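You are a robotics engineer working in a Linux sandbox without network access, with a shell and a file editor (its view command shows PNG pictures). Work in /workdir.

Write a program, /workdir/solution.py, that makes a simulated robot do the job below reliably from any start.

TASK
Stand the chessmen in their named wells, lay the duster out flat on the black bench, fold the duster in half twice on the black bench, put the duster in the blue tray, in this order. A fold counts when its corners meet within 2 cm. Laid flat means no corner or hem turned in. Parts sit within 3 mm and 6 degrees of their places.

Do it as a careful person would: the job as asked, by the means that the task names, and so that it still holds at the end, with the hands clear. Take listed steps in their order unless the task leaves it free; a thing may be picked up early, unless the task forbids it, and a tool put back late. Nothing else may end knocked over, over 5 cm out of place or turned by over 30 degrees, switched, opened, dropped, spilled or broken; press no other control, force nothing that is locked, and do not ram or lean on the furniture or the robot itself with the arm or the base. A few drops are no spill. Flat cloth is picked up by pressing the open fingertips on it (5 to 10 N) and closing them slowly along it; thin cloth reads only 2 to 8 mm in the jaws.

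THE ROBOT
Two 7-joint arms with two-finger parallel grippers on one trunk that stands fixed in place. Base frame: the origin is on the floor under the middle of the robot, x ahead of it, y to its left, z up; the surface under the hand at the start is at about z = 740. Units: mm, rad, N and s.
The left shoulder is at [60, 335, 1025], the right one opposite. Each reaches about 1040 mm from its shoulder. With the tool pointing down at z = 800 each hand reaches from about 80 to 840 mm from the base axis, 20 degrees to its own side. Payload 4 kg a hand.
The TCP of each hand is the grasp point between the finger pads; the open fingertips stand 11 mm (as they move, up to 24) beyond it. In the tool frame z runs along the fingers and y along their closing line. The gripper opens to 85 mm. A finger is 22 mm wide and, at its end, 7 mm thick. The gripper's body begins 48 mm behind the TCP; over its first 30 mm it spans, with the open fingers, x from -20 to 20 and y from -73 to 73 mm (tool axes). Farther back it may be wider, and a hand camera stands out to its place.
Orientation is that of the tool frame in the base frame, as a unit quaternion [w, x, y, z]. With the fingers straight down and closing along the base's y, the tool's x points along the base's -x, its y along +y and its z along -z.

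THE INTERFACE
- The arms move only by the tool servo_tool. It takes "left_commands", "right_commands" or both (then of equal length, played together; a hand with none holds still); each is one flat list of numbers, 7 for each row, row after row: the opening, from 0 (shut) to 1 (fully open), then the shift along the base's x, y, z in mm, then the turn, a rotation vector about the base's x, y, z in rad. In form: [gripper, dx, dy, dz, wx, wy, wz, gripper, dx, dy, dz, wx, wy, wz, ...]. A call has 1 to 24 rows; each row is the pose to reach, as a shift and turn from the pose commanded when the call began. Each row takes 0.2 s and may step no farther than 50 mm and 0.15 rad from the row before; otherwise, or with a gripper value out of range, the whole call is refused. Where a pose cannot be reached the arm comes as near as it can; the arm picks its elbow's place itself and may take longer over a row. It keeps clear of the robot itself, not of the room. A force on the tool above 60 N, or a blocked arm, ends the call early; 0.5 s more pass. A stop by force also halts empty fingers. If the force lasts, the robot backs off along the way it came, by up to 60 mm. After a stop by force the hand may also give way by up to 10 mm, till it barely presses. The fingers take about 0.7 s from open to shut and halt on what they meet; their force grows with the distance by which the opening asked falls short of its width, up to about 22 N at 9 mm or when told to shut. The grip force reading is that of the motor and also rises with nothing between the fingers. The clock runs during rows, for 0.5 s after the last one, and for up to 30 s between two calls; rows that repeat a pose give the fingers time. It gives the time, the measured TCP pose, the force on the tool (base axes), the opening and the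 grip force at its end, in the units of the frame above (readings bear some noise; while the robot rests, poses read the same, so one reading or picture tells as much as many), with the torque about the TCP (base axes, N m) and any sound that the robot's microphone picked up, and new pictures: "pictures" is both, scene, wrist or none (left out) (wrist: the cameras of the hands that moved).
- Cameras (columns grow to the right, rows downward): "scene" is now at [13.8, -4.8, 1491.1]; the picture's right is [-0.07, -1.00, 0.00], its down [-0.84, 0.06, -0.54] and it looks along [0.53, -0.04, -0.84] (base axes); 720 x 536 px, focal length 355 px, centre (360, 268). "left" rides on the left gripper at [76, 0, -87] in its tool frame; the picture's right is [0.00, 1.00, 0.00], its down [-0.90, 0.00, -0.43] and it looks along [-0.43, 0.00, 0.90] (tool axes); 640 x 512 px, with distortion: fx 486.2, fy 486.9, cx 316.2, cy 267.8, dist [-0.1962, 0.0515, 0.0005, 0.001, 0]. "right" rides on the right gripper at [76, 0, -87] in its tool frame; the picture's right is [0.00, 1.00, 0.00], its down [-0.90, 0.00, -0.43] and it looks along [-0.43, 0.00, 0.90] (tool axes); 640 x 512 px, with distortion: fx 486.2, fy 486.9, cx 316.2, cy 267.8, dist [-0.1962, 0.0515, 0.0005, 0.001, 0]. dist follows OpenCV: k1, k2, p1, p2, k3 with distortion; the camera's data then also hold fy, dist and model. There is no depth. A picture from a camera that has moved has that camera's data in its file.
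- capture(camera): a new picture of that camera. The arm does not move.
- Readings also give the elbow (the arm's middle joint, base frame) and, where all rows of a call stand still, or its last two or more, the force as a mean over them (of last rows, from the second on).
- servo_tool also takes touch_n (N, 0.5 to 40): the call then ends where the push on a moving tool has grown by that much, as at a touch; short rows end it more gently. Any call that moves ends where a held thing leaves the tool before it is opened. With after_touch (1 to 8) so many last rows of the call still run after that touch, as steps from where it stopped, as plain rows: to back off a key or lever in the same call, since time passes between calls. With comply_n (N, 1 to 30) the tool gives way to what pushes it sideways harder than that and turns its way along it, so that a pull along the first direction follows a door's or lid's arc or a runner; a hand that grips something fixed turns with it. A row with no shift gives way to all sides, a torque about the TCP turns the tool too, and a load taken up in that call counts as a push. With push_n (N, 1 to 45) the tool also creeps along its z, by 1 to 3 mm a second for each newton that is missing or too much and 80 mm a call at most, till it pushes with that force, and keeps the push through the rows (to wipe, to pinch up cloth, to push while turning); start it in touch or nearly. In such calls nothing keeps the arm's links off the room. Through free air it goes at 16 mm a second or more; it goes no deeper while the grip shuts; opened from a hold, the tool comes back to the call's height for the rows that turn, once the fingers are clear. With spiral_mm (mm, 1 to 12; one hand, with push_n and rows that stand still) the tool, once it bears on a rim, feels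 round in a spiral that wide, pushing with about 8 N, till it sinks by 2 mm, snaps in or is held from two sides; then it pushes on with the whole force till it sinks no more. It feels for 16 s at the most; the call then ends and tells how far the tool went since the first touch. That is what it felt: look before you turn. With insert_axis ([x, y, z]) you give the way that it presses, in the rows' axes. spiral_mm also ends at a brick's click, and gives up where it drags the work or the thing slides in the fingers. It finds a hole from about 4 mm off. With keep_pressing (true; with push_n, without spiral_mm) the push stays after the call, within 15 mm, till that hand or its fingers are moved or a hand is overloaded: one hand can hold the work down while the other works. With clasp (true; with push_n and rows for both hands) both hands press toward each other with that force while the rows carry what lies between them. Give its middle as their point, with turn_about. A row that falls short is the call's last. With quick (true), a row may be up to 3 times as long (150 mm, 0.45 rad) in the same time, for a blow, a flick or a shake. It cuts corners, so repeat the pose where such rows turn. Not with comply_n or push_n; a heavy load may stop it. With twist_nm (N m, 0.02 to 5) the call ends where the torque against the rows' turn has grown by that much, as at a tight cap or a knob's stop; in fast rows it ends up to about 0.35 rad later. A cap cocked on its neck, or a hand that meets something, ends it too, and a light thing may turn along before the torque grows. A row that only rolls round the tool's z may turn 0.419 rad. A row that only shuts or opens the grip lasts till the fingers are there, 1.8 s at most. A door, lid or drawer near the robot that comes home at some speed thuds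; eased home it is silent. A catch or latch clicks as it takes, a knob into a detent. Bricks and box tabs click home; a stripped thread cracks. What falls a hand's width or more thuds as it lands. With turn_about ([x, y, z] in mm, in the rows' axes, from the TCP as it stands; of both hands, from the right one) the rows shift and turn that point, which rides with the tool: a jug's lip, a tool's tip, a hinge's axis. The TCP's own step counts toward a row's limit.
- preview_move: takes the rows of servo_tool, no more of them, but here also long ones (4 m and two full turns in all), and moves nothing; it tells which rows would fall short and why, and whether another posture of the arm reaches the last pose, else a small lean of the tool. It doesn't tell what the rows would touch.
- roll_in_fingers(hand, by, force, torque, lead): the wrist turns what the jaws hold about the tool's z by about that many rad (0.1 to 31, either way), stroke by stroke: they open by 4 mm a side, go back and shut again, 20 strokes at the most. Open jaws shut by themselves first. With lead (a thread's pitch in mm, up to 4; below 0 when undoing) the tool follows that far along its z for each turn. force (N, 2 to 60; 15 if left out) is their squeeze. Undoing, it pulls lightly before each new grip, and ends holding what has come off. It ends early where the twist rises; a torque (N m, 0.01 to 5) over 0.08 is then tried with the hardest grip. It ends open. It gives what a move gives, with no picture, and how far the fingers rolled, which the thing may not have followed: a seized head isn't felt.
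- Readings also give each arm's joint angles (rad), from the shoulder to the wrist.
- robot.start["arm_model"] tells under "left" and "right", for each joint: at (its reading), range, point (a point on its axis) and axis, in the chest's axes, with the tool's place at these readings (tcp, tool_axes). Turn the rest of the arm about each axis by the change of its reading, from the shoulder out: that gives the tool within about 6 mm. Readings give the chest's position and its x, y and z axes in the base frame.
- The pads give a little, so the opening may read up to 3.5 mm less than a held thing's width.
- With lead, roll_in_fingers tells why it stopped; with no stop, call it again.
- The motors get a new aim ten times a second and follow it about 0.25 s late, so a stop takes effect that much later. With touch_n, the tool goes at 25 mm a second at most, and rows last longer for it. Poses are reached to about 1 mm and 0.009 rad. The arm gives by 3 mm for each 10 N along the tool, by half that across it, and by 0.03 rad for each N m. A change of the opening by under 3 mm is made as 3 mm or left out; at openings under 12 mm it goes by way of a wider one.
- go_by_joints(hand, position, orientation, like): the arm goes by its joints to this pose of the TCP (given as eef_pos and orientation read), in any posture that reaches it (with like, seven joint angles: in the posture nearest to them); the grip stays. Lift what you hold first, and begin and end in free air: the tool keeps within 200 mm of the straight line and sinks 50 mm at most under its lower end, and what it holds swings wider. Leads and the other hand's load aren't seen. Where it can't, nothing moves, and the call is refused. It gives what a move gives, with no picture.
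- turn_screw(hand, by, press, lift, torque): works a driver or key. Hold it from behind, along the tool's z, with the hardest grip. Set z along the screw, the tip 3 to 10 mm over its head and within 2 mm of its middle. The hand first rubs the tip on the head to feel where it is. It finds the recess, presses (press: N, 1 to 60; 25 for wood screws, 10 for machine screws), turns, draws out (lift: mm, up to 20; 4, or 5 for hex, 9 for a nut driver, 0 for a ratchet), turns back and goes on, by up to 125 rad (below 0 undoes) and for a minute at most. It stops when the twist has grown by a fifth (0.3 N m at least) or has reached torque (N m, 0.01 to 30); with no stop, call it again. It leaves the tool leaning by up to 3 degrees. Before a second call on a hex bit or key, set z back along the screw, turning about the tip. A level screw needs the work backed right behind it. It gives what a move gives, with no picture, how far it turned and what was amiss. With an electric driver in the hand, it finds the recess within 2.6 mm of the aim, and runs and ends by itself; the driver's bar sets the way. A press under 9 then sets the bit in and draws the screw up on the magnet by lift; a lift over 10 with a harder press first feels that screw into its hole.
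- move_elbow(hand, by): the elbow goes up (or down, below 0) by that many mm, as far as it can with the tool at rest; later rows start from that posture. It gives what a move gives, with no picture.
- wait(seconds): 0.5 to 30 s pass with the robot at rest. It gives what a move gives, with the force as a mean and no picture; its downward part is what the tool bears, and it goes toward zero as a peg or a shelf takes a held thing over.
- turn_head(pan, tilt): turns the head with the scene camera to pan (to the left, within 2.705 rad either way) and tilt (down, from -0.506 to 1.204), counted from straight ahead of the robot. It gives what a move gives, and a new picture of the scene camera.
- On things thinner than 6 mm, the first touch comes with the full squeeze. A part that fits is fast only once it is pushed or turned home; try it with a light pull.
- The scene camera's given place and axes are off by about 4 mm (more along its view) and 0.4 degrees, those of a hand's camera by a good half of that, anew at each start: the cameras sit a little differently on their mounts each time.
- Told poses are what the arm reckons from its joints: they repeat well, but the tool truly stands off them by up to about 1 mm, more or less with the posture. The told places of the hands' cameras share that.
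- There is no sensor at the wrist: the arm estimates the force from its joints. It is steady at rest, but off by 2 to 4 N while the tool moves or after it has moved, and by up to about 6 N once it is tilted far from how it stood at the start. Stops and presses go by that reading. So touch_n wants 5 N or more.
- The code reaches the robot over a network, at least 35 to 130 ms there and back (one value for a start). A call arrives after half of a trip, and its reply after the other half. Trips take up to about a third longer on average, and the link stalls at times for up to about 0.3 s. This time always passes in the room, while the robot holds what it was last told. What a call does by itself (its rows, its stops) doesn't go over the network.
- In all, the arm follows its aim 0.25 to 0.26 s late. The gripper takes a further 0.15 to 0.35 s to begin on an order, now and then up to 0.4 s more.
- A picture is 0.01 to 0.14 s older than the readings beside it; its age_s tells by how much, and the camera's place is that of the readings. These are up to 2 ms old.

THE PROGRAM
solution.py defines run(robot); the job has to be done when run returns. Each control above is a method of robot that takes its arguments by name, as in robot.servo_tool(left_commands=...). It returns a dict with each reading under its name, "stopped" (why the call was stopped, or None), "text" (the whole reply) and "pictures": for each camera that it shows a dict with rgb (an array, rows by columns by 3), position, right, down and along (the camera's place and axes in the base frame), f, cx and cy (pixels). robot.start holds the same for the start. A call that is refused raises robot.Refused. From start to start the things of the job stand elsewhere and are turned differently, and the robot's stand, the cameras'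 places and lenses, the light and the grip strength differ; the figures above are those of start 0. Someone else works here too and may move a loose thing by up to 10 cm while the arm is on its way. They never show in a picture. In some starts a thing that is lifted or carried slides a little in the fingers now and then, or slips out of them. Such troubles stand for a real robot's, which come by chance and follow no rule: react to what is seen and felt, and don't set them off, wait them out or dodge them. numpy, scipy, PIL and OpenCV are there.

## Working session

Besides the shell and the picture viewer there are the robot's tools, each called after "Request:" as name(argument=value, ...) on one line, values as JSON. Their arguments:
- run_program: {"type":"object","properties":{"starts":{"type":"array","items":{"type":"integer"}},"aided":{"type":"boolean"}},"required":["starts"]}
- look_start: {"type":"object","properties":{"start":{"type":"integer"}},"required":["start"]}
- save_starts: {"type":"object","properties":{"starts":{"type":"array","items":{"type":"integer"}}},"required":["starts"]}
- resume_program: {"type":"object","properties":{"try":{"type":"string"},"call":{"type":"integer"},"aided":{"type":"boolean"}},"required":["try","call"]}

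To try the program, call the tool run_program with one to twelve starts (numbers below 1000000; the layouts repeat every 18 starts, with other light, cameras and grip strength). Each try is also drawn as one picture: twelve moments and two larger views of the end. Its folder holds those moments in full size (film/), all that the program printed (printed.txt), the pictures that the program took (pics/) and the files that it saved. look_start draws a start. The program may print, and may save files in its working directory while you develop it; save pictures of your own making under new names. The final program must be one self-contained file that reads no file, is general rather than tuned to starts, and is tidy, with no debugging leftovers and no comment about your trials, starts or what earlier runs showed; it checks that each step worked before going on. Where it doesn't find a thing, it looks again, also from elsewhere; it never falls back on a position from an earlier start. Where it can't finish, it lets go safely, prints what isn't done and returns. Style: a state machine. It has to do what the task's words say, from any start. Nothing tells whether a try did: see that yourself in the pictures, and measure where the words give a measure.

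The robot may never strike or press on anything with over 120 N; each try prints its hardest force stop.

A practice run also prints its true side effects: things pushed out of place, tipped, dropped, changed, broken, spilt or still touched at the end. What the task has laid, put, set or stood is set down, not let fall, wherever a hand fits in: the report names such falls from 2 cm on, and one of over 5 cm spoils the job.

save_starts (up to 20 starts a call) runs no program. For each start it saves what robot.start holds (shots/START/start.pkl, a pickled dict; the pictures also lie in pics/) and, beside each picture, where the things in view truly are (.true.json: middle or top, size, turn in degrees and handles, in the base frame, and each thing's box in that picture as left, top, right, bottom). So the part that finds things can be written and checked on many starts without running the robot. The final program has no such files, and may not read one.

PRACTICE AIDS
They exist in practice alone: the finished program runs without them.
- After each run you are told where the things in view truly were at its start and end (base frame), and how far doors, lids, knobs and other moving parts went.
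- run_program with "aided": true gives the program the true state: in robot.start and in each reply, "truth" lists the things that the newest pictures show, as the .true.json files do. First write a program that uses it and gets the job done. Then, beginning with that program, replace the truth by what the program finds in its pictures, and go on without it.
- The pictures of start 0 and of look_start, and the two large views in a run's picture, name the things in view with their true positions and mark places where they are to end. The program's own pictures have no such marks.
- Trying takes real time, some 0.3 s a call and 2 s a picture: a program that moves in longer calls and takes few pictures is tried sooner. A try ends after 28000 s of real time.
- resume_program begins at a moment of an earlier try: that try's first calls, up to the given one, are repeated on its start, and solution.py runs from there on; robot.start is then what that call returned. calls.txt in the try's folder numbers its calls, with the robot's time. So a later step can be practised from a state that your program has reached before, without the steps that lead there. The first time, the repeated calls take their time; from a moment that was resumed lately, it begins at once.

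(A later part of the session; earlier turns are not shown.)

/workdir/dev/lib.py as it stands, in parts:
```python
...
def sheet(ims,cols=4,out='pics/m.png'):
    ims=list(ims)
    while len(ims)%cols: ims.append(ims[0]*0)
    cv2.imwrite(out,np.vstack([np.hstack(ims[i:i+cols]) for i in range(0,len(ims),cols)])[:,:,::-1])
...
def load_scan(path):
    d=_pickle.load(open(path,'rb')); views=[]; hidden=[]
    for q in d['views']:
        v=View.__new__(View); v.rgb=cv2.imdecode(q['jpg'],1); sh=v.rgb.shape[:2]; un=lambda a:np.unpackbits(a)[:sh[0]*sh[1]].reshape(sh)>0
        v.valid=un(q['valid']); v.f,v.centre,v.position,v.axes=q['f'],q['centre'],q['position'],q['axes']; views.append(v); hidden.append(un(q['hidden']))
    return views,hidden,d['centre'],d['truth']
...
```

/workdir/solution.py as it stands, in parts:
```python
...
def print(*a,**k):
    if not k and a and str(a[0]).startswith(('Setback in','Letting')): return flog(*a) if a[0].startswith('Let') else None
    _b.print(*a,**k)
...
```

```bash
cd /workdir; cat dev/e_fold.py | head -120; ls runs/050_start9 | head -100 | tr '\n' ' '; cat dev/build.sh
```

```text
class Both(Cloth,Chess): pass
def gaps(b):
    t=true_duster(b); C=np.array(t['own_corners']); d=np.linalg.norm(C[:,None]-C,axis=2)[np.triu_indices(4,1)]
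    return np.sort(d).round().astype(int).tolist(),t['lies_open'],t['top_z']
ON=[0]
def SNAP(job,txt):
    if ON[0]:
        for a in job.body.arms: shot(job.body,a,txt)
        scene(job,txt)
def transfer(job,variant):
    b=job.body; out,o,step,leans=[(10,50,4,(.5,.3,.1,0)),(10,50,4,(0,)),(-5,70,.01,(0,)),(8,38,4,(.5,.3,.1,0))][variant]
    carry,rising,laying,leaving=job.plan_put_away(out,o,step,leans); H=carry.holds
    job.hover(H); job.glide({h.arm:[h.pose(35)] for h in H}); job.glide({h.arm:[h.pose(6)] for h in H},10); job.press(H); SNAP(job,'press')
    ops=[*np.linspace(o,20,int(o/9))[1:],0]
    b.servo({h.arm:[[q/85,*h.body*(o-q)/2,0,0,0,0] for q in ops] for h in H},push_n=PRESS)
    for h in H: h.arm.grip=0; h.place=h.place+h.body*o/2
    b.servo({h.arm:[[0,0,0,r,0,0,0] for r in (6,14,22,30)] for h in H}); SNAP(job,'pinched'); o1=[round(h.arm.opening,1) for h in H]
    job.glide(carry.ways(rising),25); SNAP(job,'hang'); o1+=[round(h.arm.opening,1) for h in H]
    job.glide(carry.ways(laying),15); SNAP(job,'laid')
    if variant in (0,3):
        for a in carry.arms: a.grip=24
        b.servo({a:[[24/85,0,0,0,0,0,0]]*2 for a in carry.arms}); job.glide(carry.ways(leaving[:1]),14); SNAP(job,'pushed'); job.glide(carry.ways(leaving[1:]),14)
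    else:
        job.press(H,5); w=job.crease_way
        b.servo({h.arm:[[q/85,*w*q/2,0,0,0,0] for q in np.linspace(20,o,5)] for h in H},push_n=5); SNAP(job,'opened')
        for h in H: h.arm.grip=o
    job.lift(carry.arms,110,20)
    return o1
def run(robot):
    job=Both(robot); b=job.body; L,R=b.arms; job.note=''
    job.survey(); job.calibrate(); job.park(L); job.find_tray(); job.park(R); job.choose_lane()
    c=job.spot_duster(); hist=[]; N=9; variant=int(abs(R.reading('joint angles')[0]*1e4+robot.start['pictures']['scene']['f']*1e2))%4
    def look(c):
        s=job.scan(c)
        if not s.whole or np.linalg.norm(s.centre-c)>110: s=job.scan((s.outline.min(0)+s.outline.max(0))/2)
        flog('CALL',_TR[1]); return s
    for it in range(N+1):
      try:
        s=look(c); t=true_duster(b); hist.append(f"{t['lies_open']:.2f}" if t else '?')
        if s.unevenness()<1+.05*it or it==N: break
        job.note=''; job.spread(); hist.append('['+job.note+']'); c=job.lane.centre
      except Setback as e:
        hist.append('[ERR'+job.note+']'); flog('ERR',e)
        for a in b.arms:
            if a.grip<5 and a.opening>.9: a.shift((790-a.position[2])*UP) if a.position[2]>800 else None
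        for a in b.arms: a.set_grip(60); a.shift(max(950-a.position[2],10)*UP); a.straighten()
        job.park(); c=job.spot_duster()
    print(*hist,round(_time.time()-_T0))
    try:
        for n in (1,2):
            ON[0]=n==2; job.fold(n); s=look(job.lane.centre); Q=s.corners(); print('fold',n,gaps(b),np.linalg.norm(Q-np.roll(Q,-1,0),axis=1).round())
        o=transfer(job,variant); s=look(job.tray.centre); print('tray',variant,'o',o,gaps(b),(s.centre-job.tray.centre).round())
    except Setback as e: print('ERR',e)
    if SHOTS: sheet(SHOTS[::2]+[SHOTS[0]*0]*(8-len(SHOTS)//2)+SHOTS[1::2],8,'shots.png'); sheet(FILM,4,'scenes.png')
calls.txt film film.png log.txt pics printed.txt ridge08.pkl ridge25.pkl ridge35.pkl ridge49.pkl scan00.pkl scan00.png scan01.pkl scan01.png scan02.pkl scan02.png scan03.pkl scan03.png scan04.pkl scan04.png scan05.pkl scan05.png scan06.pkl scan06.png scan07.pkl scan07.png scan08.pkl scan08.png scan09.pkl scan09.png scan10.pkl scan10.png scan11.pkl scan11.png scan12.pkl scan12.png scan13.pkl scan13.png scan14.pkl scan14.png scan15.pkl scan15.png scan16.pkl scan16.png scan17.pkl scan17.png scan18.pkl scan18.png scan19.pkl scan19.png scan20.pkl scan20.png scan21.pkl scan21.png scan22.pkl scan22.png scan23.pkl scan23.png scan24.pkl scan24.png scan25.pkl scan25.png scan26.pkl scan26.png scan27.pkl scan27.png scan28.pkl scan28.png scan29.pkl scan29.png scan30.pkl scan30.png scan31.pkl scan31.png scan32.pkl scan32.png scan33.pkl scan33.png scan34.pkl scan34.png scan35.pkl scan35.png scan36.pkl scan36.png scan37.pkl scan37.png scan38.pkl scan38.png scan39.pkl scan39.png scan40.pkl scan40.png scan41.pkl scan41.png scan42.pkl scan42.png scan43.pkl scan43.png scan44.pkl scan44.png #!/bin/bash
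# build.sh [experiment.py ...] : concatenates the sources into solution.py
cd /workdir
cat src/*.py dev/dbg.py > dev/lib.py
if [ -n "$1" ]; then cat dev/lib.py "$@" > solution.py; else cat src/*.py > solution.py; fi
python3 -m py_compile solution.py
```

```bash
cd /workdir; grep -h -A8 "STATE second_fold" runs/050_start*/log.txt | grep -E "crest \[|^scan [0-9]|hang" | cut -c1-200; echo; grep -hE "crest" runs/04[2-5]_start4/log.txt runs/04[2-5]_start4/printed.txt | head; cat > /tmp/a.py <<'E'
exec(open('dev/lib.py').read())
ims=[]
for n in ('08','25','35','49'):
    views,hidden,more,_=load_scan(f'runs/050_start9/ridge{n}.pkl')
    for v in (views[0],views[2]): ims.append(cv2.resize(v.rgb,(480,384)))
sheet(ims,4,'pics/m.png')
E
python3 /tmp/a.py
```

```text
 hang 2.7 0.2 2 [557.5, -47.0] 0 0.5 -1
  crest [1.7, -121.8, -76.8] aside -12.91
 hang 2.72 0.2 2 [557.5, -47.0] 0 0.5 0
  crest [-8.7, 123.5, -77.9] aside -24.95
 hang 2.7 0.2 2 [557.5, -47.0] 0 0.5 -1
  crest [1.3, -131.5, -65.6] aside -8.68
 hang 3.22 0.54 2 [557.5, -88.0] 0 0.3 14
  crest [-35.4, -144.0, -14.9] aside -5.04
 hang 3.12 0.54 2 [557.5, -88.0] 0 0.3 14
  crest [-18.6, -136.5, -53.8] aside -32.01
 hang 3.12 0.54 2 [557.5, -88.0] 0 0.3 15
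  crest [-28.2, -138.6, -53.5] aside -25.13
 hang 2.52 0.19 2 [527.5, -5.0] 0 0.3 -1
  crest [-18.1, -130.2, -73.1] aside 36.1
 hang 2.5 0.19 2 [527.5, -5.0] 0 0.3 -1
  crest [-12.0, -127.6, -67.5] aside 31.3
 hang 2.52 0.19 2 [527.5, -5.0] 0 0.3 1
  crest [-21.1, -136.5, -61.8] aside 35.8
 hang 2.53 0.19 2 [527.5, -5.0] 0 0.3 -1
  crest [1.7, -113.6, -93.3] aside 6.13
```

View /workdir/pics/m.png

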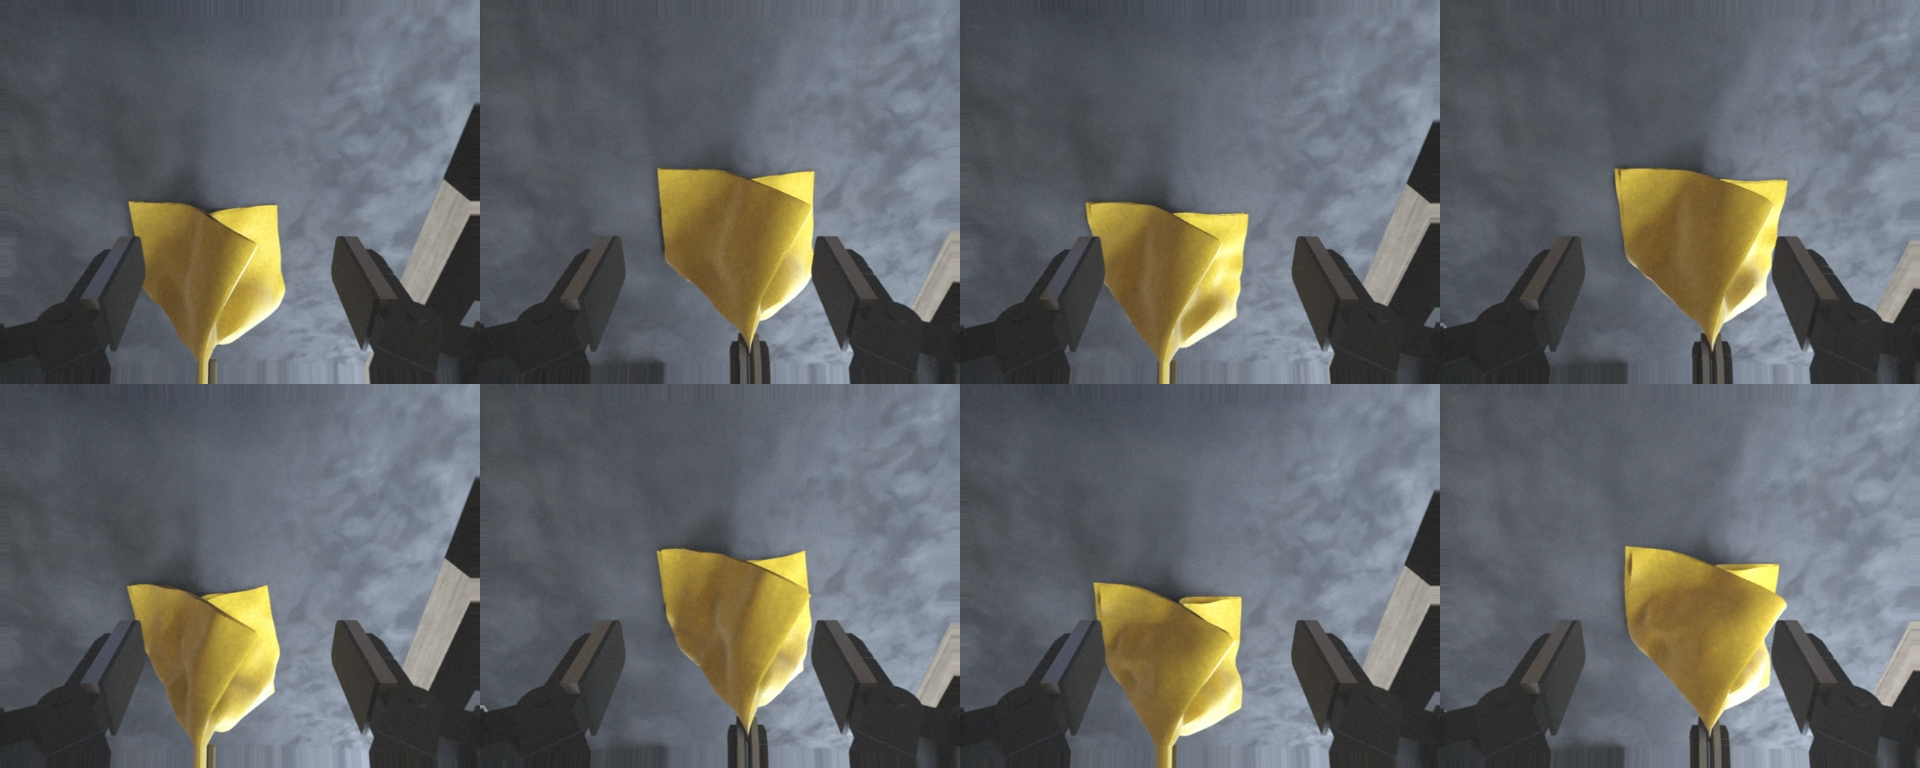

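```bash
cd /workdir; ls -lt dev/*.py | head -30; cat dev/x4.py | head -150; for r in 035 036 037 038 039 040 041 042 043 044 045; do for d in runs/${r}_start*; do echo "== $d"; grep -v "^$" $d/printed.txt | cut -c1-220 | head -14; done; done 2>/dev/null | head -150
```

```text
-rw-r--r-- 1 agent agent 145496 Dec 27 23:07 dev/lib.py
-rw-r--r-- 1 agent agent   1421 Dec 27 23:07 dev/brief.py
-rw-r--r-- 1 agent agent    104 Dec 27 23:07 dev/e_full.py
-rw-r--r-- 1 agent agent    798 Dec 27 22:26 dev/t.py
-rw-r--r-- 1 agent agent   1073 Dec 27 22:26 dev/e_drop.py
-rw-r--r-- 1 agent agent   7885 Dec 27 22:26 dev/dbg.py
-rw-r--r-- 1 agent agent   2242 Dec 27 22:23 dev/bench_red.py
-rw-r--r-- 1 agent agent    869 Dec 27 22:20 dev/x.py
-rw-r--r-- 1 agent agent    846 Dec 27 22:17 dev/slides.py
-rw-r--r-- 1 agent agent   1378 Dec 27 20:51 dev/t_off.py
-rw-r--r-- 1 agent agent    171 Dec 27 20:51 dev/ed.py
-rw-r--r-- 1 agent agent    235 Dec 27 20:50 dev/e_chess.py
-rw-r--r-- 1 agent agent   1377 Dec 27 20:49 dev/lint.py
-rw-r--r-- 1 agent agent   1713 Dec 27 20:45 dev/t_face2.py
-rw-r--r-- 1 agent agent   1760 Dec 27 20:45 dev/t_face.py
-rw-r--r-- 1 agent agent    317 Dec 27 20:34 dev/e.py
-rw-r--r-- 1 agent agent   6018 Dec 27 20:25 dev/x4.py
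-rw-r--r-- 1 agent agent   3275 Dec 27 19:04 dev/e_fold.py
-rw-r--r-- 1 agent agent   1116 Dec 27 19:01 dev/t3.py
-rw-r--r-- 1 agent agent    731 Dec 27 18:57 dev/t2.py
-rw-r--r-- 1 agent agent   2191 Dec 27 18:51 dev/xf.py
-rw-r--r-- 1 agent agent   1132 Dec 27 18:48 dev/t_flat2.py
-rw-r--r-- 1 agent agent    449 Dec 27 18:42 dev/t_flat.py
-rw-r--r-- 1 agent agent   1119 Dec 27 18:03 dev/e_flat.py
-rw-r--r-- 1 agent agent   1079 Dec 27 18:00 dev/t_plan2.py
-rw-r--r-- 1 agent agent    503 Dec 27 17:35 dev/wr.py
-rw-r--r-- 1 agent agent   1534 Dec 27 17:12 dev/x14.py
-rw-r--r-- 1 agent agent    889 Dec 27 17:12 dev/t_pinch.py
-rw-r--r-- 1 agent agent   1361 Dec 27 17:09 dev/seq.py
-rw-r--r-- 1 agent agent   1046 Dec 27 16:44 dev/t_plan.py
class Both(Cloth,Chess): pass
def setup4(robot):
    job=Both(robot); b=job.body; L,R=b.arms
    b.mount_errors={'left':np.array([-.51,.9,-2.23,*np.radians([0,-.08,-.09])]),'right':np.array([1.3,.8,.6,*np.radians([-.05,.03,-.05])])}
    job.tray=Tray(438.8,-328.8,0); job.stand=Stand(537,208,np.radians(186)); job.front=222; job.lane=Plate(468,-47,0); job.lane.front=-246; job.lane.back=217
    return job,b,L,R
PICS=[]
def pic(job,cam,txt=''):
    b=job.body; v=b.look(cam)
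    if cam=='scene':
        c=v.project([480,-100,790]).astype(int); im=cv2.resize(cv2.copyMakeBorder(v.rgb,200,200,200,200,0)[c[1]+200-80:c[1]+200+80,c[0]+200-130:c[0]+200+110],(450,300),interpolation=cv2.INTER_CUBIC)
    else:
        a=getattr(job,cam); im=cv2.resize(v.rgb[75:525,28:703],(450,300),interpolation=cv2.INTER_AREA); txt+=f' {cam[0]} o{a.opening:.1f}'
    cv2.putText(im,txt,(3,14),0,.5,(255,0,0),1); PICS.append(im)
def pics(job,txt):
    for c in ('left','right','scene'): pic(job,c,txt)
def gaps(b):
    t=true_duster(b)
    if not t: return None
    C=np.array(t['own_corners']); d=np.linalg.norm(C[:,None]-C,axis=2)[np.triu_indices(4,1)]
    return np.sort(d).round().astype(int).tolist(),t['lies_open'],t['top_z']
def finish(job,centre=None):
    s=job.scan(job.lane.centre if centre is None else centre); print('gaps',gaps(job.body)); im=cv2.imread(f'scan{_N[0]-1:02d}.png')[...,::-1]
    PICS.extend(cv2.copyMakeBorder(p[70:370],0,0,5,5,0) for p in (im[:440],im[440:])); sheet(PICS,4,'shots.png'); return s
def close(job,holds,force=PRESS,last=20,way=None):
    b=job.body; rows={}; n=int(max(h.opening for h in holds)/9)
    for h in holds:
        w=np.zeros(2) if way is None else way(h)
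        rows[h.arm]=[[o/85,*w*(1-o/h.opening),0,0,0,0] for o in [*np.linspace(h.opening,last,n)[1:],0,0]]; h.arm.grip=0
    b.servo(rows,**(dict(push_n=force) if force else {}))
def down(job,holds,force=PRESS):
    for h in holds: h.arm.grip=h.opening
    job.glide({h.arm:[h.pose(35)] for h in holds}); job.glide({h.arm:[h.pose(6)] for h in holds},10)
    if force: job.press(holds,force)
def lay(job,holds,length,goal,travel,lean=.3,opening=24,**k):
    for h in holds: h.place=h.arm.position[:2]+23*h.arm.frame[:2,2]
    cost,carry,rising,laying,leaving=job.plan_hanging(holds,length,goal+(length-SIDE/4)*travel,travel,lean,**k)
    job.glide(carry.ways(rising[1:]),25); pics(job,'hang'); log('hang',np.array(true_duster(job.body)['own_corners'])-job.right.position+24*UP); job.glide(carry.ways(laying),20); pics(job,'laid')
    for a in carry.arms: a.grip=opening
    job.body.servo({a:[[opening/85,0,0,0,0,0,0]]*2 for a in carry.arms}); job.glide(carry.ways(leaving),14); job.glide(carry.ways([(leaving[-1][0],170,1,UPRIGHT)]),40)
class Leaning(Hold):
    lean=0.
    def pose(self,rise=0.):
        frame=tool_frame(self.yaw,self.lean)
        return at_height(self.place,BENCH_Z+11*abs(self.lean)+rise)-fingertip_reach(self.opening)*frame[:,2],frame
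def tip_pose(x,y,rise,yaw,lean,opening=0):
    f=tool_frame(yaw,lean); return np.array([x,y,BENCH_Z+rise])-fingertip_reach(opening)*f[:,2],f
def ridge(job,rise=80,lean=.3,ry=-98,rz=20,rl=.35,ro=66,lo=50):
    b=job.body; L,R=b.arms; Y=np.array([0,1.])
    hl=Hold(L,(468,22-8),-Y,lo); hl.yaw=-np.pi/2; hr=Hold(R,(468,ry),Y,ro); hr.yaw=np.pi/2
    R.grip=ro; L.grip=lo; b.move_both([hl.pose(110)],[tip_pose(468,ry-30,130,np.pi/2,rl)])
    down(job,[hl]); close(job,[hl],last=14)
    b.servo({L:[[0,0,0,r,0,0,0] for r in (6,14,22,30)]})
    job.glide({L:[tip_pose(468,14,rise,-np.pi/2,lean)]},10); views=[]; hidden=[]
    for dx,dy in ((-25,-35),(25,-35),(25,5),(-25,5)):
        R.move(tip_pose(468+dx,-135+dy,rise+55,np.pi/2,.1)); views.append(b.look('right')); hidden.append(fingers_in(views[-1],R))
    dump_views('ridge.pkl',views,hidden,left=L.position); pic(job,'right','ridge')
    job.glide({R:[tip_pose(468,ry,rz,np.pi/2,rl)]},25); pic(job,'right','astride')
    R.set_grip(14,3); R.set_grip(0); pic(job,'right','shut'); pic(job,'scene','shut')
    C=np.array(true_duster(b)['own_corners']); tip=R.position+24*R.frame[:,2]+15*R.frame[:,0]; legs=np.linalg.norm(C-tip,axis=1); depth=147-legs.mean()
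    log(L.opening,R.opening,'legs',legs,'depth',depth)
    return hl,hr,depth
def scoop(job,arms,ys,opening=34,outside=10,step=4,nose=None,force=PRESS):
    b=job.body; X=np.array([1.,0]); holds=[]
    for arm,y in zip(arms,ys):
        h=Hold(arm,(nose(y)+outside-opening/2,y),-X,opening,np.array([0,1.])); h.step=step; h.yaw=-arm.side*np.pi/2; holds.append(h)
    job.hover(holds); down(job,holds,force); pic(job,'right','down'); close(job,holds,force,last=16,way=lambda h:h.body*h.opening/2); pic(job,'right','shut')
    b.servo({a:[[0,0,0,r,0,0,0] for r in (6,14,22,30)] for a in arms}); pic(job,'right','up'); pic(job,'scene','up'); log([a.opening for a in arms],gaps(b))
    return holds
def to_tray(job,holds,length=124,lean=.5,drag=32,opening=24):
    b=job.body; travel=heading(0); end=job.tray.centre+(length-SIDE/4)*travel
    for h in holds: h.place=h.arm.position[:2]+23*h.arm.frame[:2,2]
    carry=Carry(holds); axis=at_height(lean*left_of(travel),0); floor=4; top=length+54
    profile=[(length+2*drag,top-floor,0),(length+drag,length+2,.1),(length+drag-70,length-58,.5),(28,30,.9),(0,12,1)]
    laying=[(end-back*travel,floor+rise,1,share*axis) for back,rise,share in profile]
    rising=[(carry.middle+(d,0),rise,0,UPRIGHT) for d,rise in ((-10,70),(-60,top))]+[(laying[0][0],top,1,UPRIGHT)]
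    leaving=[(end+d*travel,floor+rise,1,axis) for d,rise in ((25,22),(40,55))]
    job.glide(carry.ways(rising),25); pic(job,'right','hang'); pic(job,'scene','hang'); log('hang',np.array(true_duster(b)['own_corners'])-job.right.position+24*UP)
    job.glide(carry.ways(laying),20); pic(job,'right','laid'); pic(job,'scene','laid')
    for a in carry.arms: a.grip=opening
    b.servo({a:[[opening/85,0,0,0,0,0,0]]*2 for a in carry.arms}); job.glide(carry.ways(leaving),14); pic(job,'right','left'); job.glide(carry.ways([(leaving[-1][0],170,1,UPRIGHT)]),40)
== runs/035_start0
solution.py:696: RuntimeWarning: invalid value encountered in divide
  template = (inside / inside.sum() - ring / ring.sum()).astype(np.float32)
Traceback (most recent call last):
  File "solution.py", line 2189, in run
    job.survey(); job.calibrate(); job.park(L); job.find_tray(); job.park(R); job.choose_lane()
                  ~~~~~~~~~~~~~^^
  File "solution.py", line 1283, in calibrate
    raise Setback('the stand could not be measured')
<run_path>.Setback: the stand could not be measured
== runs/035_start10
solution.py:696: RuntimeWarning: invalid value encountered in divide
  template = (inside / inside.sum() - ring / ring.sum()).astype(np.float32)
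0.20 [cc-206] 0.29 [cc-200] 0.34 [CH+207] 0.45 [ERRcc-] 0.18 [c-0] 0.36 [cc-207] 0.30 [CC+193] 0.52 [CH-227] 0.98 [CC+265] 0.99 1311
ERR the left hand did not arrive: out of reach
== runs/035_start14
solution.py:696: RuntimeWarning: invalid value encountered in divide
  template = (inside / inside.sum() - ring / ring.sum()).astype(np.float32)
Traceback (most recent call last):
  File "solution.py", line 2189, in run
    job.survey(); job.calibrate(); job.park(L); job.find_tray(); job.park(R); job.choose_lane()
                  ~~~~~~~~~~~~~^^
  File "solution.py", line 1283, in calibrate
    raise Setback('the stand could not be measured')
<run_path>.Setback: the stand could not be measured
== runs/035_start15
solution.py:696: RuntimeWarning: invalid value encountered in divide
  template = (inside / inside.sum() - ring / ring.sum()).astype(np.float32)
Traceback (most recent call last):
  File "solution.py", line 2189, in run
    job.survey(); job.calibrate(); job.park(L); job.find_tray(); job.park(R); job.choose_lane()
    ~~~~~~~~~~^^
  File "solution.py", line 1239, in survey
    raise Setback('the stand is not to be seen')
<run_path>.Setback: the stand is not to be seen
== runs/035_start2
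solution.py:696: RuntimeWarning: invalid value encountered in divide
  template = (inside / inside.sum() - ring / ring.sum()).astype(np.float32)
Traceback (most recent call last):
  File "solution.py", line 2189, in run
    job.survey(); job.calibrate(); job.park(L); job.find_tray(); job.park(R); job.choose_lane()
                  ~~~~~~~~~~~~~^^
  File "solution.py", line 1283, in calibrate
    raise Setback('the stand could not be measured')
<run_path>.Setback: the stand could not be measured
== runs/035_start20
solution.py:696: RuntimeWarning: invalid value encountered in divide
  template = (inside / inside.sum() - ring / ring.sum()).astype(np.float32)
Traceback (most recent call last):
  File "solution.py", line 2189, in run
    job.survey(); job.calibrate(); job.park(L); job.find_tray(); job.park(R); job.choose_lane()
                  ~~~~~~~~~~~~~^^
  File "solution.py", line 1283, in calibrate
    raise Setback('the stand could not be measured')
<run_path>.Setback: the stand could not be measured
== runs/035_start24
solution.py:696: RuntimeWarning: invalid value encountered in divide
  template = (inside / inside.sum() - ring / ring.sum()).astype(np.float32)
Traceback (most recent call last):
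  File "solution.py", line 2189, in run
    job.survey(); job.calibrate(); job.park(L); job.find_tray(); job.park(R); job.choose_lane()
                  ~~~~~~~~~~~~~^^
  File "solution.py", line 1283, in calibrate
    raise Setback('the stand could not be measured')
<run_path>.Setback: the stand could not be measured
== runs/035_start27
solution.py:696: RuntimeWarning: invalid value encountered in divide
  template = (inside / inside.sum() - ring / ring.sum()).astype(np.float32)
Traceback (most recent call last):
  File "solution.py", line 2189, in run
    job.survey(); job.calibrate(); job.park(L); job.find_tray(); job.park(R); job.choose_lane()
    ~~~~~~~~~~^^
  File "solution.py", line 1239, in survey
    raise Setback('the stand is not to be seen')
<run_path>.Setback: the stand is not to be seen
== runs/035_start32
solution.py:696: RuntimeWarning: invalid value encountered in divide
  template = (inside / inside.sum() - ring / ring.sum()).astype(np.float32)
Traceback (most recent call last):
  File "solution.py", line 2189, in run
    job.survey(); job.calibrate(); job.park(L); job.find_tray(); job.park(R); job.choose_lane()
                  ~~~~~~~~~~~~~^^
  File "solution.py", line 1283, in calibrate
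    raise Setback('the stand could not be measured')
<run_path>.Setback: the stand could not be measured
== runs/035_start4
solution.py:696: RuntimeWarning: invalid value encountered in divide
  template = (inside / inside.sum() - ring / ring.sum()).astype(np.float32)
0.20 [c-0] 0.34 [cc-276] 0.43 [CH+182] 0.63 [CH+171] 0.75 [CH+158] 0.93 [HC-230] 0.93 [CC+262] 0.91 [CC-263] 1.00 1061
fold 1 ([2, 5, 294, 295, 296, 297], 0.52, 746.0) [146. 294. 148. 297.]
fold 2 ([14, 16, 34, 44, 45, 53], 0.27, 769.0) [163. 144. 135. 153.]
tray 2 o [4.4, 11.6, 4.4, 11.6] ([38, 79, 79, 86, 102, 123], 0.21, 788.0) [-23.  21.]
== runs/035_start6
solution.py:696: RuntimeWarning: invalid value encountered in divide
  template = (inside / inside.sum() - ring / ring.sum()).astype(np.float32)
Traceback (most recent call last):
  File "solution.py", line 2189, in run
    job.survey(); job.calibrate(); job.park(L); job.find_tray(); job.park(R); job.choose_lane()
                  ~~~~~~~~~~~~~^^
  File "solution.py", line 1283, in calibrate
    raise Setback('the stand could not be measured')
<run_path>.Setback: the stand could not be measured
== runs/035_start9
solution.py:696: RuntimeWarning: invalid value encountered in divide
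  template = (inside / inside.sum() - ring / ring.sum()).astype(np.float32)
Traceback (most recent call last):
  File "solution.py", line 2189, in run
    job.survey(); job.calibrate(); job.park(L); job.find_tray(); job.park(R); job.choose_lane()
    ~~~~~~~~~~^^
  File "solution.py", line 1239, in survey
```

```bash
cd /workdir; for r in 036 037 038 039 040 041 042 043 044 045; do d=runs/${r}_start4; echo "== $d $(ls $d | tr '\n' ' ')"; grep -v "^$" $d/printed.txt | cut -c1-200 | head -8; done
```

```text
== runs/036_start4 calls.txt film film.png log.txt pics printed.txt scan00.pkl scan00.png shots.png solution.py trace.txt 
3.1 2.4
gaps ([21, 22, 26, 39, 46, 63], 0.27, 772.0)
== runs/037_start4 calls.txt film film.png log.txt pics printed.txt scan00.pkl scan00.png shots.png solution.py trace.txt 
([2, 4, 290, 291, 292, 293], 0.51, 747.0)
4.1 0.0
gaps ([1, 13, 36, 37, 42, 42], 0.25, 766.0)
== runs/038_start4 calls.txt film film.png pics printed.txt shots.png solution.py trace.txt 
4.1
30 0.0 [[326, -99, 741], [613, -101, 741], [614, -103, 742], [327, -104, 741]]
60 0.0 [[337, -86, 741], [602, -89, 741], [602, -90, 742], [338, -91, 741]]
60 0.3 [[340, -82, 741], [599, -84, 741], [600, -85, 742], [341, -87, 741]]
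90 0.3 [[359, -64, 741], [582, -70, 741], [583, -71, 742], [359, -68, 741]]
120 0.3 [[382, -43, 741], [551, -53, 741], [554, -54, 742], [380, -47, 741]]
150 0.3 [[413, -32, 741], [502, -28, 741], [506, -27, 741], [411, -37, 741]]
150 0 [[412, -22, 741], [501, -27, 741], [506, -26, 741], [410, -28, 741]]
== runs/039_start4 calls.txt film film.png log.txt pics printed.txt scan00.pkl scan00.png shots.png solution.py trace.txt 
2.0 2.7
-0.9998264755172459
gaps ([7, 8, 13, 16, 20, 20], 0.25, 767.0)
== runs/040_start4 calls.txt film film.png log.txt pics printed.txt scan00.pkl scan00.png shots.png solution.py trace.txt 
2.0 3.7 legs [106.0, 91.6, 92.3, 93.1] depth 51.23
-0.7117508661788639
gaps ([9, 9, 11, 17, 17, 22], 0.27, 761.0)
== runs/041_start4 calls.txt film film.png log.txt pics printed.txt scan00.pkl scan00.png shots.png solution.py trace.txt 
2.0 3.1 legs [81.3, 88.8, 87.7, 76.7] depth 63.38
0.944530605337777 [  0.3 136.9   1. ]
hang [[-8.7, -17.8, -101.4], [28.3, -13.8, -98.4], [29.3, -20.8, -94.4], [-4.7, -23.8, -81.4]]
gaps ([6, 7, 8, 16, 22, 22], 0.28, 761.0)
== runs/042_start4 calls.txt film film.png log.txt pics printed.txt ridge.pkl scan00.pkl scan00.png shots.png solution.py trace.txt 
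2.4 3.7 legs [107.7, 118.3, 118.8, 105.2] depth 34.49
2.301222513911039 [  0.2 130.3  -0.2]
hang [[-7.7, -3.0, -134.4], [18.3, -6.0, -130.4], [16.3, -12.0, -126.4], [-5.7, -9.0, -126.4]]
gaps ([3, 5, 6, 6, 9, 11], 0.26, 755.0)
== runs/043_start4 calls.txt film film.png log.txt pics printed.txt scan00.pkl scan00.png scan01.pkl scan01.png shots.png solution.py trace.txt 
[[396.2, 22.1], [401.8, -126.7], [551.2, -118.7], [541.4, 27.6]]
[3.1] ([2, 3, 4, 7, 10, 11], 0.23, 788.0)
hang [[6.1, -60.0, -135.1], [22.1, -60.0, -133.1], [20.1, -74.0, -129.1], [-1.9, -57.0, -133.1]]
gaps ([2, 3, 4, 13, 13, 16], 0.27, 761.0)
== runs/044_start4 calls.txt film film.png log.txt pics printed.txt scan00.pkl scan00.png scan01.pkl scan01.png shots.png solution.py trace.txt 
[[396.4, 22.1], [401.7, -126.7], [551.1, -118.7], [541.1, 27.6]]
[2.7] ([3, 5, 5, 6, 10, 12], 0.23, 789.0)
hang [[-4.9, -48.2, -131.4], [19.1, -49.2, -129.4], [16.1, -57.2, -126.4], [-9.9, -45.2, -128.4]]
gaps ([2, 2, 3, 12, 13, 13], 0.26, 762.0)
== runs/045_start4 calls.txt film film.png log.txt pics printed.txt scan00.pkl scan00.png scan01.pkl scan01.png shots.png solution.py trace.txt 
[[396.4, 22.0], [401.7, -126.8], [551.3, -118.8], [541.1, 27.7]]
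[2.4, 4.1] ([3, 4, 5, 7, 10, 12], 0.23, 786.0)
hang [[-2.4, -12.4, -130.8], [22.6, -10.4, -128.8], [22.6, -14.4, -127.8], [-1.4, -14.4, -127.8]]
gaps ([1, 2, 2, 3, 4, 5], 0.26, 763.0)
```

```bash
cd /workdir; for r in 036 037 038 039; do echo "== $r"; awk '/^def run\(robot\)/{buf=""} {buf=buf"\n"$0} END{print buf}' runs/${r}_start4/solution.py | cut -c1-260; done; python3 -c "
import cv2,numpy as np
ims=[cv2.imread(f'runs/{r}_start4/shots.png') for r in ('038','042')]
print([i.shape for i in ims])
"
```

```text
== 036

def run(robot):
    job,b,L,R=setup4(robot); Y=np.array([0,1.])
    hl=Hold(L,(468,22-6),-Y,80); hl.yaw=-np.pi/2; hr=Hold(R,(468,-125+16),Y,70); hr.yaw=np.pi/2
    job.hover([hl]); down(job,[hl]); close(job,[hl]); L.shift(3*UP); pic(job,'left','pinched'); pic(job,'scene','pinched')
    R.grip=70; R.move((np.array([468,-230,870.]),tool_frame(np.pi/2,.5))); pic(job,'right','side')
    L.shift(20*UP,step=7); pic(job,'right','up20'); L.shift(-20*UP,step=7)
    R.move(hr.pose(60)); pic(job,'right','over')
    job.glide({R:[hr.pose(8)]},10); pic(job,'right','low'); close(job,[hr],0); pic(job,'right','shut'); pic(job,'scene','shut')
    print(L.opening,R.opening)
    lay(job,[hl,hr],108,np.array([480,-47.]),heading(0)); finish(job)
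== 037

def run(robot):
    job,b,L,R=setup4(robot); Y=np.array([0,1.]); HEM=-125
    h=Hold(R,(468,HEM+14),Y,60); h.yaw=np.pi/2
    job.hover([h]); R.move(h.pose(50)); pic(job,'right','before'); down(job,[h],5)
    b.servo({R:[[60/85,0,d,0,0,0,0] for d in (4,8,12,16,20)]},push_n=5); pic(job,'right','dragged')
    R.shift(20*UP,step=7); R.move(h.pose(50)); pic(job,'right','after'); pic(job,'scene','after'); print(gaps(b))
    hl=Hold(L,(468,22-8),-Y,50); hl.yaw=-np.pi/2; hr=Leaning(R,(468,HEM+12),Y,50); hr.yaw=np.pi/2; hr.lean=.2
    job.hover([hl,hr]); down(job,[hl,hr]); pic(job,'right','press'); close(job,[hl,hr],last=14)
    b.servo({a:[[0,0,0,r,0,0,0] for r in (6,14,22,30)] for a in (L,R)}); pics(job,'pinched')
    print(L.opening,R.opening)
    lay(job,[hl,hr],121,np.array([480,-47.]),heading(0)); finish(job)
== 038

def run(robot):
    job,b,L,R=setup4(robot); Y=np.array([0,1.]); HEM=-125
    hl=Hold(L,(468,22-8),-Y,50); hl.yaw=-np.pi/2
    job.hover([hl]); R.grip=85; job.travel(R,np.array([468,-235,830.]),tool_frame(np.pi/2,.55))
    down(job,[hl]); close(job,[hl],last=14)
    b.servo({L:[[0,0,0,r,0,0,0] for r in (6,14,22,30)]})
    print(L.opening)
    def at(rise,lean=0.,y=14):
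        f=tool_frame(-np.pi/2,lean); job.glide({L:[(np.array([468,y,BENCH_Z+rise+11*lean])-24*f[:,2],f)]},15)
        pic(job,'right',f'{rise} {lean}'); pic(job,'scene',f'{rise} {lean}'); t=true_duster(b); log(rise,lean,np.array(t['own_corners']).astype(int).tolist())
    at(30); at(60); at(60,.3); at(90,.3); at(120,.3); at(150,.3); at(150,0); at(150,.5)
    sheet(PICS,4,'shots.png')
== 039

def run(robot):
    job,b,L,R=setup4(robot)
    hl,hr=ridge(job)
    job.glide({L:[tip_pose(468,14,90,-np.pi/2,0)],R:[tip_pose(468,-108,90,np.pi/2,0)]},12); pics(job,'level'); print(job.tension())
    lay(job,[hl,hr],121,np.array([480,-47.]),heading(0)); finish(job)
[(1200, 1800, 3), (1200, 1800, 3)]
```

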